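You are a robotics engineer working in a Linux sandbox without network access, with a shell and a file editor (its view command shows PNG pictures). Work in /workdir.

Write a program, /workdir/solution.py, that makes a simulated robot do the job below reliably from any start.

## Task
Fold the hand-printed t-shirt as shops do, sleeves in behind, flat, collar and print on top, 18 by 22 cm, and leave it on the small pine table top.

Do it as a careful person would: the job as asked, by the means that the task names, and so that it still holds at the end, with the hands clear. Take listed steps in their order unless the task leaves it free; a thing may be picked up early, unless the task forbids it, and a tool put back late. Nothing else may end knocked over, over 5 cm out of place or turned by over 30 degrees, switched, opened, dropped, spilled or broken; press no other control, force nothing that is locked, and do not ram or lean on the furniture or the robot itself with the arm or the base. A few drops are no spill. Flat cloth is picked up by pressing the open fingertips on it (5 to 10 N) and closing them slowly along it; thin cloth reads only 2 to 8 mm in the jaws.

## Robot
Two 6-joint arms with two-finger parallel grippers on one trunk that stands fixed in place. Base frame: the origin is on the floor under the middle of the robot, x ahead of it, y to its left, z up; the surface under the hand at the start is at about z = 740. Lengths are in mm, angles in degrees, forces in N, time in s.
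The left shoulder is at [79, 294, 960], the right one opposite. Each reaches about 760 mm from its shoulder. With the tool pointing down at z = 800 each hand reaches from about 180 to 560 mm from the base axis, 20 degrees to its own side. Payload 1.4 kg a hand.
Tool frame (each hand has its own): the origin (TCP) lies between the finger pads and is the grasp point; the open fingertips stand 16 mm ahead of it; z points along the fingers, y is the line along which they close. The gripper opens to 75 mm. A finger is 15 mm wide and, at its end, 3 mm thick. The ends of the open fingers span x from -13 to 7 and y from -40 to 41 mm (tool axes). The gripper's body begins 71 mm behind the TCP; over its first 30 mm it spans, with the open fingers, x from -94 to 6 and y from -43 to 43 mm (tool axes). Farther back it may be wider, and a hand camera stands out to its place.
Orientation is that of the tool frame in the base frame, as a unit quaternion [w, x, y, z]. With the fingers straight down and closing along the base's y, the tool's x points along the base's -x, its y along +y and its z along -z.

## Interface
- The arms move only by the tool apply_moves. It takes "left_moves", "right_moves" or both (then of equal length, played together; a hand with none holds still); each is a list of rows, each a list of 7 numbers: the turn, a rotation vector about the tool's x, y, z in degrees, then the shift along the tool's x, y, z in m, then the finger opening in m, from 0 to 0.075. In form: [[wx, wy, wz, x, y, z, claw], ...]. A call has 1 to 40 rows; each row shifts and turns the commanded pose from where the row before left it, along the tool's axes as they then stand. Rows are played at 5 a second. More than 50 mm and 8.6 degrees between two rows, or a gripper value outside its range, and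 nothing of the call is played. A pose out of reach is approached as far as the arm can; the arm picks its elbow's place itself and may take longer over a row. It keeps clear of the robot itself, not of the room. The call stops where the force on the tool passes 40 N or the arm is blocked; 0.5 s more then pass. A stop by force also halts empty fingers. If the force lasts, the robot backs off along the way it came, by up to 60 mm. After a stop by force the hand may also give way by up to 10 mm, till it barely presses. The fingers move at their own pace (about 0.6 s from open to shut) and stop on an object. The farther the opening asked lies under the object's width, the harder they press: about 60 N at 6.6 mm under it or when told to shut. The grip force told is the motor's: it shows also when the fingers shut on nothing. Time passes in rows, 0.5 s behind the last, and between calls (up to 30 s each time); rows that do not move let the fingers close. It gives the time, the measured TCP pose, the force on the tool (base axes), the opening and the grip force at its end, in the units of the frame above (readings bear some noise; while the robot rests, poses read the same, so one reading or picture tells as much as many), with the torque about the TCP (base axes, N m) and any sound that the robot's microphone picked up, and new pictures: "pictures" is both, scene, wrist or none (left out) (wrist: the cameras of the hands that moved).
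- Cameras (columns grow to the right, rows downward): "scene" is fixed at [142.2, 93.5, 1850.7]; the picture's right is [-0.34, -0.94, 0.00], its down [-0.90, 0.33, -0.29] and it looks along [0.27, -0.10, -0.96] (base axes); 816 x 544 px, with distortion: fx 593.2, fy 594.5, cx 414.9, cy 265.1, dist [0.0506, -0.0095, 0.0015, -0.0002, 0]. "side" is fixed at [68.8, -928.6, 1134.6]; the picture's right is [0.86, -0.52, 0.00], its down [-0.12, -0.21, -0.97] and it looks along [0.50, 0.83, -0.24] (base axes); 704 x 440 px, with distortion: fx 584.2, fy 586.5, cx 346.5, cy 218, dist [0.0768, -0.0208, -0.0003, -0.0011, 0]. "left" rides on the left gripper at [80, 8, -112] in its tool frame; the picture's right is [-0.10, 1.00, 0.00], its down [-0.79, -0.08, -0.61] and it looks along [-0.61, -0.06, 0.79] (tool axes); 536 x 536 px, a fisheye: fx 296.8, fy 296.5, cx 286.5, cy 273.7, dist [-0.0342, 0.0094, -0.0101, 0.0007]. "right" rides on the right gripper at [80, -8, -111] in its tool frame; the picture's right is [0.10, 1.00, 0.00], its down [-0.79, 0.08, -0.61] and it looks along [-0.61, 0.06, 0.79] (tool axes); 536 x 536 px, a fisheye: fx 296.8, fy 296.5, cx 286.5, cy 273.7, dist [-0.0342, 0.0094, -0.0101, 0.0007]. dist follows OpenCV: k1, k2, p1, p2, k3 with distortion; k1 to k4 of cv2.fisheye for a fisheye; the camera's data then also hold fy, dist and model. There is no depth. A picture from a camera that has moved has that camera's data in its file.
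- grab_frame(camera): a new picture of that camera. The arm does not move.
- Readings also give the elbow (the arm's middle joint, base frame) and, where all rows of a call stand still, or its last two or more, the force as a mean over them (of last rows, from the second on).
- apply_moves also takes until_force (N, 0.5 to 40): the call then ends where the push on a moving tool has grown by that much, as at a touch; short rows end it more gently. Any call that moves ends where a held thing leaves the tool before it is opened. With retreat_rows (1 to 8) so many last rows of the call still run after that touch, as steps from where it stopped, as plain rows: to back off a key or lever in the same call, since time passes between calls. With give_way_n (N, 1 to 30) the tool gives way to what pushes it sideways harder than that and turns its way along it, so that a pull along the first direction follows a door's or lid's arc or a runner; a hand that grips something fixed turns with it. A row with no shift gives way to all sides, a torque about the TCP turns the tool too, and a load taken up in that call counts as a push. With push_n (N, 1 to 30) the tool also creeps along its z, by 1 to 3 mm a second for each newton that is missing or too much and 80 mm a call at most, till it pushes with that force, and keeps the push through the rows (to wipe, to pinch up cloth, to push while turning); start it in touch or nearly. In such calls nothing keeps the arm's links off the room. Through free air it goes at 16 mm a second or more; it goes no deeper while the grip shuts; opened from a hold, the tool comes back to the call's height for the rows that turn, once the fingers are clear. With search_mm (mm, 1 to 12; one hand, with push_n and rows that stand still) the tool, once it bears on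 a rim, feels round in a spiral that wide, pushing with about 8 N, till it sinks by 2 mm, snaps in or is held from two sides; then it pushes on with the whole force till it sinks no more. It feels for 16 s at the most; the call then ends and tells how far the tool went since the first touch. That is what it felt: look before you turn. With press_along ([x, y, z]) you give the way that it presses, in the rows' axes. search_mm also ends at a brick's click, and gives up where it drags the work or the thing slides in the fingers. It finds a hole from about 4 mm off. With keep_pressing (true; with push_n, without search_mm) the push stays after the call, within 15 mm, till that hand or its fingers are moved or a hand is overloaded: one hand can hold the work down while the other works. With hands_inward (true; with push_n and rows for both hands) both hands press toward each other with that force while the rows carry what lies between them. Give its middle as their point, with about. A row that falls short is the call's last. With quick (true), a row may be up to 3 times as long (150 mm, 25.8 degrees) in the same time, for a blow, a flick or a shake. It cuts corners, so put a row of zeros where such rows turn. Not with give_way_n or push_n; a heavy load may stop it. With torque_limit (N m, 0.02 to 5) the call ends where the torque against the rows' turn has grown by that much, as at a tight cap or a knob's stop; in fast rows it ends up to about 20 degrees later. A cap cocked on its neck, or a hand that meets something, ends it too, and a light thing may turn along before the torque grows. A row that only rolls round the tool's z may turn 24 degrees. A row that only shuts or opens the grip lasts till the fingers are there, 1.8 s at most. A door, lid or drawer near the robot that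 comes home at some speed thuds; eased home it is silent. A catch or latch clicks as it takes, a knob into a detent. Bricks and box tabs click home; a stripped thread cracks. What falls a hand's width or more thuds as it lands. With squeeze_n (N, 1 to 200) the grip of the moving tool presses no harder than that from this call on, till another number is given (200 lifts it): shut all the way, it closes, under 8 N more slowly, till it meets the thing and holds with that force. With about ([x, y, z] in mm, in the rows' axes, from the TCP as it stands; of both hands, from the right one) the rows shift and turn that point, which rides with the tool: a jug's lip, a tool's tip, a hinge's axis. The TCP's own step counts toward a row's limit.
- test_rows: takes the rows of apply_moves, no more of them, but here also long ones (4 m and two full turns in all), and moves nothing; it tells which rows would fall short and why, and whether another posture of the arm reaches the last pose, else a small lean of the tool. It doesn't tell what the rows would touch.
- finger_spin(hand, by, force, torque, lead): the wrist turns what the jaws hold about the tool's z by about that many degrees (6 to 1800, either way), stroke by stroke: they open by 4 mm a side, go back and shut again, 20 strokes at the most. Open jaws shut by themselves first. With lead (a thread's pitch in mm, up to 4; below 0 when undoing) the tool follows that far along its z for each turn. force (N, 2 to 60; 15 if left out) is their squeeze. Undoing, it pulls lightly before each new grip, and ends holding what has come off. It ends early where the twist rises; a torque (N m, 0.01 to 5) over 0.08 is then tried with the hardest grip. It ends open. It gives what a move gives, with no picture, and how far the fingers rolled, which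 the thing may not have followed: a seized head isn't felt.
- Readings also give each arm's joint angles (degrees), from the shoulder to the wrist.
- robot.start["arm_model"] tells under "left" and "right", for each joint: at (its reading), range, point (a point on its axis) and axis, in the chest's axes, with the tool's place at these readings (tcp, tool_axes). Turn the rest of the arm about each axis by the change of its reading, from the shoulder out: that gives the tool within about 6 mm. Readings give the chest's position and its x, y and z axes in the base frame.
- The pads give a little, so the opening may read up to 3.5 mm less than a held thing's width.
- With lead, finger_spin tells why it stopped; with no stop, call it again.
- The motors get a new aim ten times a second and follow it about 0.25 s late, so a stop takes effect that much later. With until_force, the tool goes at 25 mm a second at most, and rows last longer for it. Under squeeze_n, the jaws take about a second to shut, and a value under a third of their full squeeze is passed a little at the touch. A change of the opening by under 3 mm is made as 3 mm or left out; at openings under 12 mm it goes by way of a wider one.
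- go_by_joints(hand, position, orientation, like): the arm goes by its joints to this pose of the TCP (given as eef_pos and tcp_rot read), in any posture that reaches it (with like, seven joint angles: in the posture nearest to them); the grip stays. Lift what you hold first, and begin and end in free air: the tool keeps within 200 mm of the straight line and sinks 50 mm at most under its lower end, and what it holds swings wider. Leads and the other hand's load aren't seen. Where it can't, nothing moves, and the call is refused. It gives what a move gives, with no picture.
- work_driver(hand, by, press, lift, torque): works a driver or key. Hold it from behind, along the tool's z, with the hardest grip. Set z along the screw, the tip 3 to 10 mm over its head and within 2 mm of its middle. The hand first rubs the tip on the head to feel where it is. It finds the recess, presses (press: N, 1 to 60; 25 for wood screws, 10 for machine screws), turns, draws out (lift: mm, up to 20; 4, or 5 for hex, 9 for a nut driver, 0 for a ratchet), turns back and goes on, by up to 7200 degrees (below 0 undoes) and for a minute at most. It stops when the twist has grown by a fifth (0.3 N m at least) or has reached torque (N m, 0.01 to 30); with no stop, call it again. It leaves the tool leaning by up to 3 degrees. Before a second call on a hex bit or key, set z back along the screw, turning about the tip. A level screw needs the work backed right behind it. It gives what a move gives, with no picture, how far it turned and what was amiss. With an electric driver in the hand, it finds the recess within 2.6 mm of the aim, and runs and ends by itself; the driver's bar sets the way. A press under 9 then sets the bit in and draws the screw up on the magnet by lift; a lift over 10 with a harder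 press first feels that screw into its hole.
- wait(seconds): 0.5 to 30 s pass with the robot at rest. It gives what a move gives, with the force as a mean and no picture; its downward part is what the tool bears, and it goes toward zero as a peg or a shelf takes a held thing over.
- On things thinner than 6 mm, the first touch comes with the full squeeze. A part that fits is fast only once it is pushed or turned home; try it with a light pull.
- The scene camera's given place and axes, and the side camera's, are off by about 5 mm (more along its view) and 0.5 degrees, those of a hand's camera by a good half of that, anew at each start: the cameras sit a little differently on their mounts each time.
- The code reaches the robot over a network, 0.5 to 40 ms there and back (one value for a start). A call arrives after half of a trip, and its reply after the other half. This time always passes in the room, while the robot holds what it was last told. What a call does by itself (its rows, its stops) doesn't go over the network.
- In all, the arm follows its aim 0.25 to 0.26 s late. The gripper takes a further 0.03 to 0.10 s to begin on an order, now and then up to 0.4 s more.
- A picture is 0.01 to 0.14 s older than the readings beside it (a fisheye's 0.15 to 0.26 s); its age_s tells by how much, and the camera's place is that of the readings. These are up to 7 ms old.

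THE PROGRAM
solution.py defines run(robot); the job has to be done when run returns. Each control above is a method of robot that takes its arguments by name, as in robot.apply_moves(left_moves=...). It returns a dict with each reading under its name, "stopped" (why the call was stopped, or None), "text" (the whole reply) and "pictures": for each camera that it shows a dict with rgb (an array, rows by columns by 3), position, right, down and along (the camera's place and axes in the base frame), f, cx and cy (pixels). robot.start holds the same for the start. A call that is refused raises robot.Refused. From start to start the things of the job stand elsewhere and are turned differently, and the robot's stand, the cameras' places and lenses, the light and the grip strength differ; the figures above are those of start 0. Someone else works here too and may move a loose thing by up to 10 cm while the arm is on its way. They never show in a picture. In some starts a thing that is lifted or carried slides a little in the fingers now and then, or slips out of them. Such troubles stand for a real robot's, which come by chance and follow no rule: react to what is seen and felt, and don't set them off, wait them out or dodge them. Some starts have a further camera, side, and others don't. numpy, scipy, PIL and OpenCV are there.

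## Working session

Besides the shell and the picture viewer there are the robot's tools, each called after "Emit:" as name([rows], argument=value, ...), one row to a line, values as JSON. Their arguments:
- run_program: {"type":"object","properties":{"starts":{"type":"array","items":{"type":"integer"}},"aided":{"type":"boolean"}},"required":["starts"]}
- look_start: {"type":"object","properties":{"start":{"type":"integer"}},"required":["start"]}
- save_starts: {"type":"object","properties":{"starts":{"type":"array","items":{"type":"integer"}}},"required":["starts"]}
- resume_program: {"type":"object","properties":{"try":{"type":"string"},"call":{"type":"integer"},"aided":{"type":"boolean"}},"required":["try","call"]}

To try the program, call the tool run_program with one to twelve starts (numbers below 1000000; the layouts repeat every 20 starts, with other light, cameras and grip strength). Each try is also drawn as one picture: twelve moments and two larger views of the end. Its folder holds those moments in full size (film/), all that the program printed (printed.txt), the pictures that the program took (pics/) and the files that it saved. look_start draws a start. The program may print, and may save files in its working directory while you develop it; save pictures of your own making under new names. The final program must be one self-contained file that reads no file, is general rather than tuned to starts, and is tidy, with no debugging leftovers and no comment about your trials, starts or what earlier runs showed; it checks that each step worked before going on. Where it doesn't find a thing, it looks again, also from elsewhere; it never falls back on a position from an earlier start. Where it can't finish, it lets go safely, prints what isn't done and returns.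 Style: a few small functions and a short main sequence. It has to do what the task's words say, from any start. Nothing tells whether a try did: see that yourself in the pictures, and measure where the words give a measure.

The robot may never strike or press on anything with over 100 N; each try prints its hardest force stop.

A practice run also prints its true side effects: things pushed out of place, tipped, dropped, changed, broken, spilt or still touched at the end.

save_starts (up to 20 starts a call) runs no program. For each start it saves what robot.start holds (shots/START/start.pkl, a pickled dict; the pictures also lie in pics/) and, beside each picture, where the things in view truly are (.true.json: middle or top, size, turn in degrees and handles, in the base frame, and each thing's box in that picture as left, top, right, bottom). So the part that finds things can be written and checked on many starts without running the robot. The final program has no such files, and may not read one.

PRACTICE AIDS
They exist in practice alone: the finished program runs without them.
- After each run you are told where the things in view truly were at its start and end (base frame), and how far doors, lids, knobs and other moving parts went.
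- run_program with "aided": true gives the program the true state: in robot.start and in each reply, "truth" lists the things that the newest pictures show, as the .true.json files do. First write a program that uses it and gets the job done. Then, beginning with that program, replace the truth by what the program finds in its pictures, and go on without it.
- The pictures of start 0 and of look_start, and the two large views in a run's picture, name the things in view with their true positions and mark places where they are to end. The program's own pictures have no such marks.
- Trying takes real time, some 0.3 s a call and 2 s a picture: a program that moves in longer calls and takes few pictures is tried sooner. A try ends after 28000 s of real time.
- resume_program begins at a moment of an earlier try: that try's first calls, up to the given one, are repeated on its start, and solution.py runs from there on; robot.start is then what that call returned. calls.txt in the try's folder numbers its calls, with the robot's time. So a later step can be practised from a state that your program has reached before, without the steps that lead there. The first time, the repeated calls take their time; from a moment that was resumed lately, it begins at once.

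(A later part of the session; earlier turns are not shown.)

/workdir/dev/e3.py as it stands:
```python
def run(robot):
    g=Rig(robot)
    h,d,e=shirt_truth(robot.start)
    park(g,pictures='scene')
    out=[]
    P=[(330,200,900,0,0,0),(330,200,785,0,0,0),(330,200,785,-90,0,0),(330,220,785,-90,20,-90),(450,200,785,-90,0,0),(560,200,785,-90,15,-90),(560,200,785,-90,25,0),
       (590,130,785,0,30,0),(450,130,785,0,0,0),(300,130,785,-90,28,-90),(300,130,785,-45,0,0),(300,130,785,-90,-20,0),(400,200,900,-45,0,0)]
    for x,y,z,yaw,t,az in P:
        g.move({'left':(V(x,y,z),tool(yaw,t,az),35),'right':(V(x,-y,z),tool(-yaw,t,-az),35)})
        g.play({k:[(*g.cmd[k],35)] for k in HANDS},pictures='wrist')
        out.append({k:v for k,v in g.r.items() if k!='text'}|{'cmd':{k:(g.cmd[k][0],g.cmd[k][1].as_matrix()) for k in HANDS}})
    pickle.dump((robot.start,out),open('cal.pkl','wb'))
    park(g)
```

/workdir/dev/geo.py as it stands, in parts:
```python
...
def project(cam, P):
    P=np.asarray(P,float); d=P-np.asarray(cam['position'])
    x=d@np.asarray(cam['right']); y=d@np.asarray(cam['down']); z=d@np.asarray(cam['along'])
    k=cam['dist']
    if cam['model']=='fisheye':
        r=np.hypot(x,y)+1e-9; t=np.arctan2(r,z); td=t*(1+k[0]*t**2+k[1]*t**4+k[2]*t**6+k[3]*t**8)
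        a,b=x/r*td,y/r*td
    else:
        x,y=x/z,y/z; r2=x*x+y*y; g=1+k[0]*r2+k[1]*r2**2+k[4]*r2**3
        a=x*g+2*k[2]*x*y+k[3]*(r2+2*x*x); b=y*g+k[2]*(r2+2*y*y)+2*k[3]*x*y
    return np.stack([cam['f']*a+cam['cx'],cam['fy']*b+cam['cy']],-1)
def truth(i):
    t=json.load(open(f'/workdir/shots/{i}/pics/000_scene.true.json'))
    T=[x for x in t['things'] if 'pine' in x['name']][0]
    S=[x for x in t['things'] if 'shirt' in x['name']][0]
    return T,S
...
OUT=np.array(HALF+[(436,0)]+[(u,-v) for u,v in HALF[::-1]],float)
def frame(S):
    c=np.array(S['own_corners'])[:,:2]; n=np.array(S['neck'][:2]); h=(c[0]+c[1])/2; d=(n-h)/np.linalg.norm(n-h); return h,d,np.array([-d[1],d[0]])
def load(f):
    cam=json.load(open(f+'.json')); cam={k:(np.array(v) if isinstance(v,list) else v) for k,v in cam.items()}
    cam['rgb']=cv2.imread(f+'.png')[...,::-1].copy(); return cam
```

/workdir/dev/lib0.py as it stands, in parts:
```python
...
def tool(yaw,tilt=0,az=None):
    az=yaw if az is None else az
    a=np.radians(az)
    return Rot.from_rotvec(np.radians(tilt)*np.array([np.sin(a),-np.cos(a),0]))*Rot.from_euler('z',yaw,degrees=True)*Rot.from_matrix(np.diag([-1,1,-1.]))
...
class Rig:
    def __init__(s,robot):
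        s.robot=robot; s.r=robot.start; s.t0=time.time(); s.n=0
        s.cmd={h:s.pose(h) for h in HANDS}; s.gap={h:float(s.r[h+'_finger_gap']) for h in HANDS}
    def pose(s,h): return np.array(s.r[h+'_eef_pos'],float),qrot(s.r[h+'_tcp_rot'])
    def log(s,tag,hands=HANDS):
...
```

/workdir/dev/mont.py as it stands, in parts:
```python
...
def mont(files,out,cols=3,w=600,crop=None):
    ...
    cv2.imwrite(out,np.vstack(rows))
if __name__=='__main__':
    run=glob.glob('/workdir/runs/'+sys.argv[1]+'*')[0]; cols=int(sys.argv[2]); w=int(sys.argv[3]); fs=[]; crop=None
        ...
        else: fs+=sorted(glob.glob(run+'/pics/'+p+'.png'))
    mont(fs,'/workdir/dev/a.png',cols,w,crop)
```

```bash
cd /workdir; cat > dev/wfit.py <<'EOF'
import sys; sys.path.insert(0,'/workdir/dev')
from geo import *
from scipy.spatial.transform import Rotation as Rot
from scipy.optimize import least_squares
from scipy import ndimage as ndi
np.set_printoptions(precision=1,suppress=True,linewidth=200)
def rays(cam,px):
    K=np.array([[cam['f'],0,cam['cx']],[0,cam['fy'],cam['cy']],[0,0,1]])
    a=(px[:,0]-cam['cx'])/cam['f']; b=(px[:,1]-cam['cy'])/cam['fy']; td=np.hypot(a,b)+1e-9; t=td.copy(); k=cam['dist']
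    for _ in range(10): t=td/(1+k[0]*t**2+k[1]*t**4+k[2]*t**6+k[3]*t**8)
    return np.stack([np.sin(t)*a/td,np.sin(t)*b/td,np.cos(t)],-1)@np.array([cam['right'],cam['down'],cam['along']])
def edges(cam):
    rgb=cv2.GaussianBlur(cam['rgb'].astype(np.float32),(0,0),1.0)
    f=(rgb[...,2]+2)/(rgb[...,0]+2); bright=rgb[...,0]>0.4*np.percentile(rgb[...,0],90)
    ok=cv2.erode(bright.astype(np.uint8),np.ones((7,7),np.uint8))>0
    th,_=cv2.threshold(np.clip(f[ok]*200,0,255).astype(np.uint8),0,255,cv2.THRESH_OTSU); th/=200
    pale=(f>th).astype(np.uint8)
    gy,gx=np.gradient(cv2.GaussianBlur(f,(0,0),1.2)); g=np.hypot(gx,gy)
    e=(pale>0)&(cv2.erode(pale,np.ones((3,3),np.uint8))==0)&ok&(g>0.035)
    y,x=np.nonzero(e); n=np.stack([gx[e],gy[e]],-1)/g[e][:,None]
    return np.stack([x,y],-1)-0.5*n,n
def fit(cam,tcp,outline,z=743,show=None):
    px,n=edges(cam); px,n=px[::3],n[::3]
    M=np.zeros((1200,1400),np.uint8); cv2.fillPoly(M,[np.round((outline[:,::-1]+[700,0])*16).astype(np.int32)],1,shift=4)
    D=(ndi.distance_transform_edt(M)-.5)*M-(ndi.distance_transform_edt(1-M)-.5)*(1-M); D=ndi.gaussian_filter(D,1)
    r0=rays(cam,px); r1=rays(cam,px+n); c0=cam['position']
    def dist(x,r):
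        R=Rot.from_rotvec(np.radians(x[3:])); c=tcp+x[:3]+R.apply(c0-tcp); r=R.apply(r)
        P=c+r*((z-c[2])/np.minimum(r[:,2],-0.02))[:,None]
        return ndi.map_coordinates(D,[P[:,0],P[:,1]+700],order=1,mode='nearest'),P
    x=np.zeros(6)
    for lim in (40,25,12,6,3,3):
        d0,P=dist(x,r0); d1,P1=dist(x,r1); step=np.linalg.norm(P1-P,axis=1); w=1/np.maximum(step,0.3)
        use=((d1-d0)*w>0.5)&(np.abs(d0*w)<lim)&(step<8)
        s=least_squares(lambda x:np.r_[dist(x,r0[use])[0]*w[use]*0.5,x[:3]/10,x[3:]/4],x,loss='soft_l1',f_scale=lim/8,diff_step=None,x_scale=[3,3,3,1,1,1]); x=s.x
    sd=np.sqrt(np.diag(np.linalg.inv(s.jac.T@s.jac)))
    if show is not None:
        im=cam['rgb'][...,::-1].copy()
        for p,u in zip(px,use): cv2.circle(im,tuple(np.round(p).astype(int)),1,(0,255,0) if u else (0,0,255),-1)
        show.append(im)
    return x,use.sum(),np.std(d0[use]*w[use]),sd
if __name__=='__main__':
    from mont import mont
    show=[]
    for i in (0,6,14):
        st,out=pickle.load(open(f'/workdir/runs/004_start{i}/cal.pkl','rb'))
        T,S=truth(i); h,d,e=frame(S); ol=h+OUT[:,:1]*d+OUT[:,1:]*e
        for k in ('left','right'):
            print(i,k)
            for r in [st]+out:
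                tcp=np.array(r[k+'_eef_pos'])
                x,n,rms,sd=fit(r['pictures'][k],tcp,ol,show=show if i==0 and k=='left' else None)
                print('  ',tcp.round(),x,n,'%.2f'%rms,sd)
    mont(show,'/workdir/dev/a.png',5,380)
EOF
python3 dev/wfit.py
```

```text
0 left
   [338. 203. 950.] [ 3.4  2.2 -2.4 -0.1  1.   0.8] 342 0.43 [1.  0.7 1.5 0.2 0.2 0.1]
   [325. 200. 900.] [ 3.3  2.9 -2.9 -0.1  1.   0.7] 347 0.46 [0.7 0.5 1.3 0.2 0.2 0.1]
   [331. 198. 791.] [3.  1.9 2.6 0.7 1.1 0.5] 242 0.39 [0.4 0.3 2.6 0.4 0.2 0.2]
   [328. 201. 784.] [ 0.1 -0.7 -3.8  0.9  0.5  1.1] 159 0.39 [1.5 1.3 1.7 0.4 0.6 0.4]
   [330. 221. 784.] [ 0.5 -4.4 -2.7  0.2  1.   0.7] 129 0.39 [3.  3.  1.5 1.2 0.9 1. ]
   [452. 201. 787.] [ 1.7 -1.5 -4.6 -0.2  0.9  1.2] 347 0.57 [0.7 0.3 0.5 0.2 0.2 0.1]
   [559. 198. 786.] [ 1.8 -3.3 -4.6  0.1  1.3  1.2] 322 1.07 [0.8 0.6 1.  0.2 0.2 0.1]
   [557. 200. 778.] [ 0.5  0.5 -5.9  0.2  1.2  1. ] 270 0.61 [1.1 0.5 0.9 0.2 0.3 0.1]
   [589. 129. 788.] [ 4.8  5.3 -3.2 -0.1  2.1  0.6] 265 0.62 [0.5 0.4 0.7 0.1 0.3 0.2]
   [450. 129. 779.] [ 2.6  4.4 -0.2  0.8  1.   0.9] 174 0.39 [1.1 0.8 2.9 0.4 0.6 0.2]
   [300. 132. 781.] [ 1.8  1.4 -1.7  0.8  1.   0.6] 196 0.40 [0.6 0.8 1.2 0.2 0.5 0.4]
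   [300. 130. 785.] [ 4.2  2.9 -5.3  0.   0.8  0.7] 422 0.47 [0.2 0.2 1.  0.2 0.2 0.1]
   [300. 130. 786.] [6.5 0.3 1.3 1.6 0.6 0.7] 223 0.45 [1.  0.3 1.4 0.3 0.5 0.2]
   [399. 201. 894.] [ 2.4 -1.3 -4.2 -0.2  0.8  0.6] 310 0.42 [1.8 0.5 1.2 0.3 0.4 0.1]
0 right
   [ 312. -122.  951.] [ 7.  -9.1 -2.3 -2.2  2.6  1.1] 362 0.43 [1.1 1.1 1.5 0.3 0.3 0.1]
   [ 328. -200.  899.] [ 6.  -6.7 -1.4 -1.4  3.   0.9] 319 0.47 [1.2 0.6 1.2 0.2 0.3 0.1]
   [ 333. -200.  789.] [ 5.1 -5.2 -0.2 -1.9  2.8  1.2] 267 0.48 [0.8 0.5 1.  0.2 0.3 0.2]
   [ 328. -201.  782.] [ 4.3 -3.8 -2.7 -2.3  2.5  0.1] 215 0.73 [1.2 0.7 0.9 0.3 0.3 0.2]
   [ 328. -219.  784.] [ 4.8  2.4 -3.3 -1.5  2.8  0.9] 162 0.48 [1.9 1.  1.1 0.6 0.3 0.5]
   [ 451. -200.  788.] [ 4.  -2.5 -3.1 -1.4  2.7  0.5] 398 0.73 [0.6 0.3 0.6 0.2 0.1 0.1]
   [ 560. -200.  791.] [ 0.6  1.  -4.8 -1.   3.   0.8] 387 1.11 [0.3 0.2 0.8 0.3 0.1 0.1]
   [ 557. -203.  777.] [ 4.3 -3.2 -9.7 -1.9  3.4  0.4] 396 1.07 [0.2 0.2 0.6 0.2 0.2 0.1]
   [ 592. -130.  789.] [ 6.6 -9.1 -8.8 -2.2  2.8  0.8] 223 0.64 [1.6 3.5 1.3 0.5 1.  1.1]
   [ 448. -131.  781.] [ 6.9 -9.9 -3.  -1.6  3.1  0.9] 250 0.49 [0.7 0.4 1.5 0.2 0.5 0.1]
   [ 302. -131.  782.] [11.5 -7.7 -2.9 -2.6  2.8  1.1] 194 0.50 [1.1 1.  0.9 0.2 0.2 0.2]
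   [ 300. -129.  786.] [ 9.5 -9.2 -2.  -2.1  2.4  0.9] 427 0.51 [0.4 0.3 0.7 0.1 0.2 0.1]
   [ 301. -130.  787.] [14.1 -6.9  2.8 -2.   3.   1.3] 242 0.47 [1.  0.4 1.  0.3 0.3 0.1]
   [ 398. -198.  895.] [ 4.9 -1.9 -3.4 -1.2  2.6  1.1] 321 0.48 [1.7 0.5 0.6 0.2 0.4 0.1]
6 left
   [ 302.  139. 1013.] [ 1.2  3.3 -2.6  1.8  2.7  1.6] 281 0.38 [1.2 1.5 2.2 0.3 0.3 0.2]
   [329. 200. 900.] [-0.8  2.1 -0.2  1.2  2.7  1.7] 265 0.38 [1.  0.7 3.2 0.4 0.2 0.2]
   [334. 198. 788.] [-1.9  3.6 -1.3  0.9  2.8  1.6] 155 0.42 [1.4 1.2 3.9 0.4 0.3 0.3]
   [330. 201. 784.] [-6.   7.2 -3.7  2.8  1.6  2.3] 90 0.30 [2.4 4.1 5.1 1.8 1.1 0.9]
   [330. 221. 784.] [-7.3  0.8 -2.9  2.2  2.6  1.8] 106 0.31 [1.5 2.  2.2 0.7 0.3 0.4]
   [451. 200. 787.] [-2.   6.9 -4.8  0.8  2.9  1.8] 178 0.47 [1.5 0.7 1.  0.3 0.3 0.3]
   [560. 200. 790.] [-2.  -1.1 -6.9  0.8  3.4  1.1] 192 0.47 [1.4 1.1 1.2 0.5 0.2 0.3]
   [557. 202. 776.] [ -0.4   4.6 -12.4   0.6   3.3   1.1] 212 0.44 [1.2 0.9 0.6 0.2 0.2 0.3]
   [592. 131. 791.] [  3.9   4.2 -12.3   0.5   3.    1.3] 196 0.43 [1.2 0.8 1.3 0.1 0.4 0.3]
   [450. 133. 780.] [ 0.1  6.1 -4.6  1.4  2.5  1.7] 190 0.37 [1.  0.3 1.7 0.3 0.4 0.2]
   [301. 133. 784.] [ -4.2   4.3 -10.8   1.3   3.1   1.6] 131 0.31 [1.  2.9 2.4 0.3 0.5 0.4]
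   [300. 131. 787.] [-2.5  7.9 -2.   2.3  2.6  2.1] 140 0.50 [1.7 2.7 3.2 0.5 0.4 0.4]
   [300. 131. 787.] [-2.4 11.8 -1.4  0.4  1.3  2. ] 81 0.35 [1.8 1.6 3.2 1.1 1.2 0.6]
   [397. 200. 895.] [-3.1  2.1 -2.9  1.   2.6  1.5] 256 0.48 [1.7 0.5 2.5 0.3 0.4 0.2]
6 right
   [321. -89. 951.] [-7.4 -1.8  1.6  0.8  2.6  0.5] 298 0.36 [0.8 2.1 1.3 0.4 0.2 0.1]
   [ 328. -200.  900.] [-6.5  1.5  4.1  1.7  2.4  0.3] 310 0.43 [0.8 1.8 4.4 0.7 0.2 0.1]
   [ 335. -197.  789.] [-6.1  0.1  7.7  0.9  2.5  0.3] 321 0.43 [0.3 0.3 1.9 0.4 0.2 0.1]
   [ 329. -201.  783.] [-3.5 -9.5 -2.6  1.   2.5  0. ] 252 0.51 [0.9 0.7 0.7 0.3 0.3 0.2]
   [ 330. -221.  783.] [-1.8 -5.6 -1.9  1.6  2.1  0.6] 191 0.44 [1.  1.  0.8 0.2 0.2 0.3]
   [ 449. -201.  786.] [-3.1 -9.4 -3.5  1.7  2.4 -0.2] 418 0.69 [0.4 0.2 0.4 0.2 0.1 0.1]
   [ 562. -200.  789.] [-4.5 -7.5 -3.8  2.   1.9 -0.1] 459 0.90 [0.2 0.2 0.4 0.1 0.1 0.1]
   [ 558. -201.  778.] [ -2.  -11.2  -9.9   1.2   2.8   0.5] 466 0.87 [0.3 0.2 0.3 0.1 0.1 0.1]
   [ 591. -130.  790.] [ -3.8  -8.7 -10.7   1.2   1.6   1.8] 205 0.48 [2.1 1.5 0.9 0.1 0.4 0.6]
   [ 449. -132.  779.] [-4.2 -3.1  1.4  1.7  3.1 -0. ] 314 0.45 [0.8 0.5 0.7 0.1 0.2 0.1]
   [ 300. -132.  782.] [-3.8 -9.1 -5.   0.8  2.2  0.7] 281 0.48 [0.5 0.7 0.8 0.2 0.2 0.2]
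   [ 299. -131.  786.] [-6.6 -8.3 -0.7  0.6  2.7  0.3] 361 0.47 [0.2 0.3 1.4 0.3 0.2 0.1]
   [ 300. -131.  786.] [  1.6 -11.7   3.8   1.2   3.3  -0.4] 274 0.44 [0.9 0.3 1.1 0.3 0.4 0.1]
   [ 397. -200.  894.] [-7.5 -3.9 -1.   2.   2.3  0.3] 363 0.44 [1.  0.5 0.7 0.2 0.3 0.1]
14 left
   [ 324.  226. 1008.] [ 1.8  1.3 -0.3 -2.2 -0.5 -2.6] 352 0.49 [2.1 1.  1.4 0.2 0.3 0.1]
   [327. 198. 900.] [ 2.5  2.2 -0.5 -2.1 -0.2 -2.8] 360 0.50 [1.2 0.6 1.  0.1 0.2 0.2]
   [333. 198. 787.] [ 3.8  2.1 -1.2 -2.2 -0.2 -3.1] 288 0.53 [1.1 0.6 0.8 0.2 0.3 0.2]
   [329. 202. 783.] [-2.1  2.4  7.2 -0.5  0.7 -2. ] 206 0.57 [2.3 2.2 3.6 0.5 0.3 0.3]
   [330. 221. 785.] [ 3.8 -4.8  2.4 -1.5 -1.2 -2. ] 171 0.64 [1.9 1.6 1.8 0.4 0.3 0.5]
   [450. 200. 786.] [ 3.9 -1.8 -3.5 -1.8  0.  -2.1] 423 0.93 [0.4 0.3 0.8 0.2 0.1 0.1]
   [562. 200. 788.] [ 4.9 -1.3 -0.  -1.8 -1.4 -2.3] 365 1.08 [0.6 0.3 1.  0.3 0.1 0.2]
   [559. 201. 777.] [ 3.6  0.8 -1.6 -0.4  0.1 -2.8] 365 1.11 [0.3 0.2 0.9 0.2 0.2 0.1]
   [591. 130. 789.] [ 58.3  -2.4 -32.   -3.3  -7.2 -12.8] 222 0.49 [5.5 1.8 2.7 0.5 1.6 1.8]
   [450. 130. 780.] [ 3.4  5.8 -1.2 -2.   0.5 -2.4] 333 0.63 [0.5 0.3 0.7 0.1 0.3 0.1]
   [301. 131. 782.] [10.6 -0.3  1.1 -1.3 -1.  -3.3] 228 0.44 [2.  1.8 1.4 0.3 0.4 0.5]
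   [300. 131. 786.] [ 5.1  1.  -3.6 -1.8  0.4 -2.6] 322 0.48 [0.6 0.5 0.6 0.2 0.2 0.1]
   [300. 130. 786.] [13.  -0.6 -3.5 -2.6  0.8 -2.3] 194 0.41 [1.7 1.  1.7 0.4 0.4 0.3]
   [400. 198. 894.] [ 2.  -1.7 -4.1 -2.5 -0.7 -2.6] 292 0.56 [1.8 0.6 0.8 0.2 0.4 0.1]
14 right
   [324. -84. 951.] [ 4.4 -8.3 -2.6 -2.7  2.2  0.1] 357 0.39 [0.7 1.3 0.7 0.2 0.2 0.1]
   [ 327. -200.  901.] [ 2.1 -5.  -1.  -1.6  2.5  0. ] 323 0.43 [0.7 0.9 1.8 0.2 0.3 0.1]
   [ 332. -198.  792.] [ 2.2 -5.8 -1.9 -1.8  2.5  0.1] 260 0.38 [0.5 0.6 2.4 0.4 0.4 0.1]
   [ 330. -200.  784.] [ 1.7 -6.  -4.9 -2.2  2.1 -0.2] 281 0.45 [0.8 0.5 1.4 0.2 0.4 0.2]
   [ 330. -221.  783.] [ 0.4 -1.5 -3.6 -1.4  2.9  0.2] 203 0.39 [0.8 1.  1.2 0.2 0.2 0.3]
   [ 450. -200.  788.] [ 2.4 -3.8 -4.3 -1.2  2.8 -0.3] 407 0.50 [0.7 0.2 0.3 0.1 0.2 0.1]
   [ 557. -203.  785.] [-1.2  0.8 -5.5 -1.4  3.4 -0.3] 305 0.75 [0.4 0.5 0.6 0.2 0.1 0.1]
   [ 557. -202.  777.] [  0.9  -4.1 -10.2  -1.6   3.3  -0.3] 248 0.50 [1.1 0.5 0.9 0.2 0.3 0.2]
   [ 591. -130.  791.] [ 4.2 -7.6 -9.9 -1.6  3.5 -0.1] 252 0.58 [0.7 0.5 0.8 0.1 0.4 0.2]
   [ 449. -134.  782.] [ 2.9 -7.3 -0.5 -2.1  3.1 -0. ] 171 0.39 [1.8 1.4 2.9 0.5 0.8 0.3]
   [ 298. -132.  783.] [ -6.8  14.6 -50.4   7.7   3.8  -0.6] 156 0.31 [0.5 0.6 1.5 1.1 0.7 0.3]
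   [ 299. -130.  788.] [ 5.1 -9.4 -1.8 -2.3  2.3  0. ] 452 0.48 [0.2 0.5 1.  0.3 0.2 0.1]
   [ 300. -130.  787.] [ 8.4 -5.4  5.3 -3.4  2.3  0.2] 284 0.41 [1.1 0.5 1.7 0.3 0.5 0.1]
   [ 396. -198.  894.] [ 3.3 -1.8 -1.2 -1.6  3.   0.2] 373 0.51 [1.5 0.8 1.3 0.3 0.4 0.1]
```

View /workdir/dev/a.png

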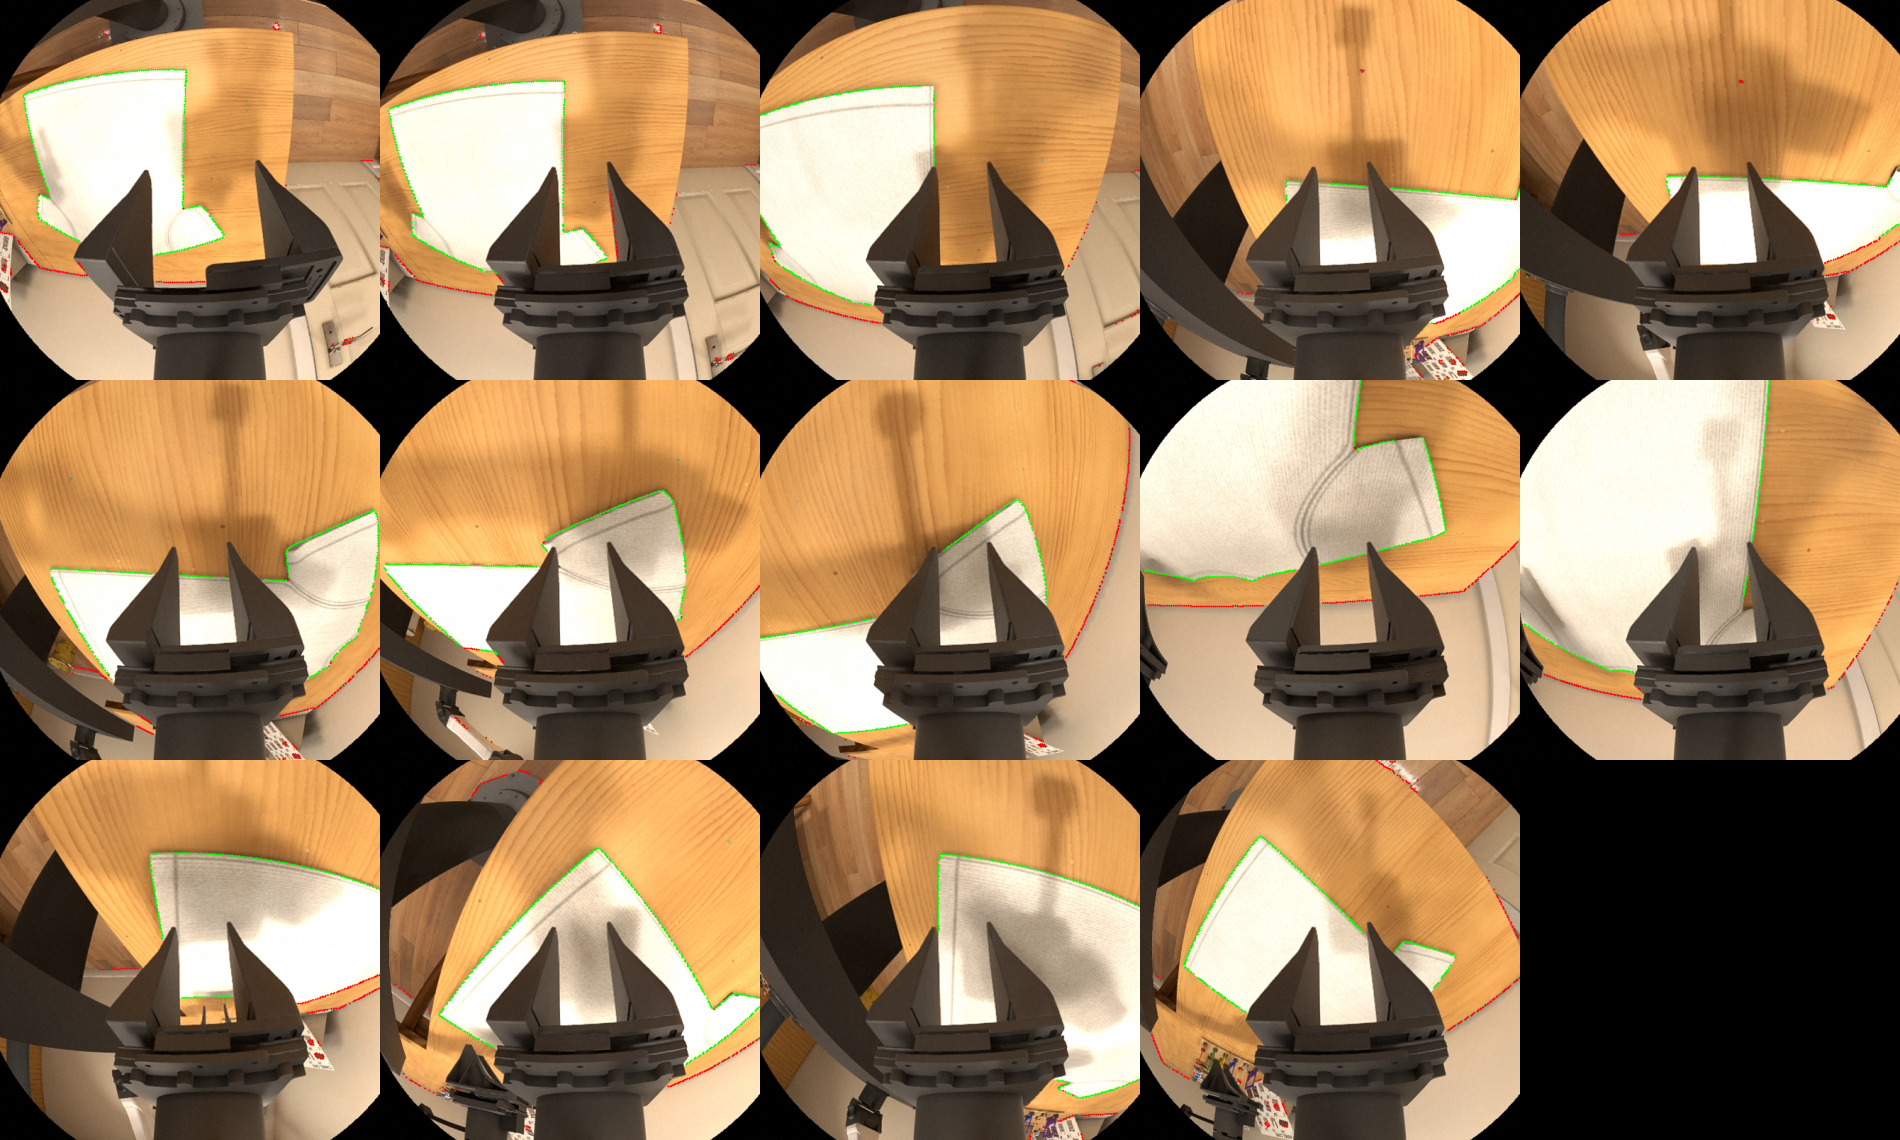

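```bash
cd /workdir; cat > dev/wfit2.py <<'EOF'
from wfit import *
def qrot(q): return Rot.from_quat([q[1],q[2],q[3],q[0]])
def tips(cam,tcp,R,gap):
    out=[]
    g=cv2.GaussianBlur(cam['rgb'][...,0].astype(np.float32),(0,0),.7)
    for s in (-1,1):
        p=project(cam,tcp+R.apply([5,s*(gap/2+1.5),16])); x,y=np.round(p).astype(int)
        w=cv2.resize(g[y-25:y+25,x-25:x+25],None,fx=4,fy=4,interpolation=cv2.INTER_LINEAR)
        dark=w<np.percentile(w,3)+0.35*(np.percentile(w[:40],20)-np.percentile(w,3))
        ys,xs=np.nonzero(dark); top=ys<ys.min()+10
        px=np.array([[(xs[top].mean()+.5)/4-.5+x-25,(ys.min()+.5)/4-.5+y-25]])
        r=R.inv().apply(rays(cam,px)[0]); c=R.inv().apply(cam['position']-tcp)
        out.append((c+r*(16-c[2])/r[2])[:2]-[0,s*gap/2])
    return np.array(out)
for i in (0,5,6,14,18):
    st,out=pickle.load(open(f'/workdir/runs/004_start{i}/cal.pkl','rb'))
    T,S=truth(i); h,d,e=frame(S); outline=h+OUT[:,:1]*d+OUT[:,1:]*e
    M=np.zeros((1200,1400),np.uint8); cv2.fillPoly(M,[np.round((outline[:,::-1]+[700,0])*16).astype(np.int32)],1,shift=4)
    D=(ndi.distance_transform_edt(M)-.5)*M-(ndi.distance_transform_edt(1-M)-.5)*(1-M); D=ndi.gaussian_filter(D,1)
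    for k in ('left','right'):
        V=[]; tp=[]
        for r in [st]+out:
            cam=r['pictures'][k]; px,n=edges(cam); px,n=px[::4],n[::4]; R=qrot(r[k+'_tcp_rot']); tcp=np.array(r[k+'_eef_pos'])
            V.append((cam['position'],R,rays(cam,px),rays(cam,px+n),tcp)); tp.append(tips(cam,tcp,R,r[k+'_finger_gap']))
        P0=np.array([400,0,760.])
        def dist(x,j,which):
            c0,Rt,r0,r1,_=V[j]; R=Rot.from_rotvec(np.radians(x[3:6])); c=P0+x[:3]+R.apply(c0+Rt.apply(x[6:9])-P0)+x[9+3*j:12+3*j]; r=R.apply((r0,r1)[which])
            P=c+r*((743-c[2])/np.minimum(r[:,2],-0.02))[:,None]
            return ndi.map_coordinates(D,[P[:,0],P[:,1]+700],order=1,mode='nearest'),P
        x=np.zeros(9+3*len(V))
        for lim in (30,12,5,3):
            U=[]
            for j in range(len(V)):
                d0,P=dist(x,j,0); d1,P1=dist(x,j,1); step=np.linalg.norm(P1-P,axis=1); w=1/np.maximum(step,0.3)
                U.append((((d1-d0)*w>0.5)&(np.abs(d0*w)<lim)&(step<8),w))
            s=least_squares(lambda x:np.concatenate([(dist(x,j,0)[0]*w)[u]*0.5 for j,(u,w) in enumerate(U)]+[x[:3]/10,x[3:6]/4,x[6:9]/3,x[9:]/1.5]),x,loss='soft_l1',f_scale=lim/8,max_nfev=8); x=s.x
        res=x[9:].reshape(-1,3)
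        print(i,k,'arm',x[:6],'mount',x[6:9],'tips',np.median(tp,0).ravel(),'sd',np.std(tp,0).ravel(),'res sd',res.std(0),'max',np.abs(res).max(0))
        if i in(0,6): print('    ',res.T.round().astype(int).tolist())
EOF
cd dev; python3 wfit2.py
```

```text
0 left arm [ 1.5  1.6 -3.6  0.1  1.   0.8] mount [-2.9  1.7  0.2] tips [ 7.1 -3.3  7.2  1.6] sd [0.5 0.4 0.4 0.4] res sd [1.2 1.8 2. ] max [2.5 3.7 5.4]
     [[-1, -1, 1, 0, 0, 1, 0, -1, 3, 0, -1, 1, 1, -1], [0, 0, 0, 1, -1, -1, -4, 0, 0, 2, 1, 4, 3, -2], [1, 1, 0, -3, -1, 0, 2, 0, 0, 0, -5, -3, -3, 0]]
0 right arm [-3.6 -7.5 -4.1 -1.8  2.7  0.9] mount [-3.2 -3.4  4.5] tips [ 6.6 -0.1  6.4  4.8] sd [0.8 0.4 0.9 0.4] res sd [4.3 3.1 3.7] max [9.5 5.9 8.5]
     [[-3, -4, 0, 1, 0, -1, -4, -1, 3, 4, 5, 6, 10, -6], [-5, 2, 6, 0, 5, 0, 1, -2, -6, -1, 0, -2, 0, 3], [-2, -1, -2, -4, -5, 3, 7, 1, 1, 3, -9, -1, 1, 1]]
5 left arm [ 5.1  6.6 -3.5  0.9  1.9  3.1] mount [ 1.5  2.5 -1.9] tips [ 3.5 -2.7  3.6  0.4] sd [0.2 0.3 0.2 0.2] res sd [2.5 7.3 4.6] max [ 5.7 20.8 10.7]
5 right arm [-3.3  7.4  5.9  2.  -1.4  1.6] mount [ 0.2  1.8 -2.1] tips [ 7.9 -3.9  7.8 -0.4] sd [0.9 0.4 1.5 2.7] res sd [1.9 6.6 4.8] max [ 3.7 15.6 10.3]
6 left arm [ 0.8  6.5 -5.6  1.   2.8  1.5] mount [-0.4 -0.5  2.5] tips [ 2.9 -0.5  3.4  4.7] sd [1.  0.4 3.6 4.3] res sd [2.7 6.3 4.9] max [ 7.5 18.3 12.5]
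     [[-8, -3, 1, 0, -2, 2, -1, 0, 2, 2, -2, 2, 0, -5], [8, 1, 0, 7, 0, 0, -8, -3, -6, -1, 1, 18, 4, -2], [-5, 0, 0, -2, -4, 3, 8, 2, 4, 2, -12, -3, -7, 1]]
6 right arm [-2.1 -2.5  7.   1.4  2.4  0.2] mount [6.3 2.9 4.1] tips [-0.8 -5.9 -1.  -2.6] sd [3.7 4.3 0.7 0.8] res sd [3.5 4.2 4.5] max [ 8.1 13.   8.7]
     [[-8, -5, 0, 0, 2, 0, -1, 0, 7, 1, -1, 0, 2, -5], [0, 5, 0, 0, 1, 0, 0, -3, -13, -3, 0, -3, -1, 6], [-4, 4, 3, -4, 1, 1, 7, -1, -1, 3, -9, -6, -6, 2]]
14 left arm [-6.3 -6.5  1.4 -1.9 -0.3 -2.5] mount [ 0.1  1.7 -1.3] tips [ 5.6 -4.3  5.6  0.2] sd [0.3 0.3 0.5 1.9] res sd [ 3.2 11.1  3.9] max [ 9.8 39.3  8. ]
14 right arm [-1.4 -7.2 -8.4 -1.8  2.6 -0. ] mount [-1.2 -2.   0.2] tips [ 6.2 -1.9  6.2  2.6] sd [0.5 0.5 2.8 4. ] res sd [3.2 3.4 3.8] max [ 6.3 10.   8.6]
18 left arm [12.2  5.2 -8.2  0.7  0.3  4.2] mount [ 0.6  1.8 -5.8] tips [ 3.5 -4.3  3.6 -0.3] sd [0.4 0.3 0.4 0.3] res sd [4.4 5.8 3.6] max [13.9 15.1  8.1]
18 right arm [-12.2  -0.2  -4.2   0.2   1.3   5.6] mount [-1.9  1.  -2.8] tips [ 6.7 -2.3  6.5  2. ] sd [0.6 0.7 0.6 0.8] res sd [ 8.  16.9  3.5] max [18.1 57.3  8.5]
```

```bash
cd /workdir; cat > dev/e4.py <<'EOF'
def run(robot):
    for h,s in (('left',1),('right',-1)):
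        q=tool(50*s).as_quat()
        r=robot.go_by_joints(hand=h,position=[200,520*s,1000],orientation=[q[3],*q[:3]])
    robot.grab_frame(camera='scene')
    print(r['time'],r['left_eef_pos'],r['right_eef_pos'])
EOF
cat dev/lib0.py dev/e4.py > solution.py
```

```text
(no output)
```

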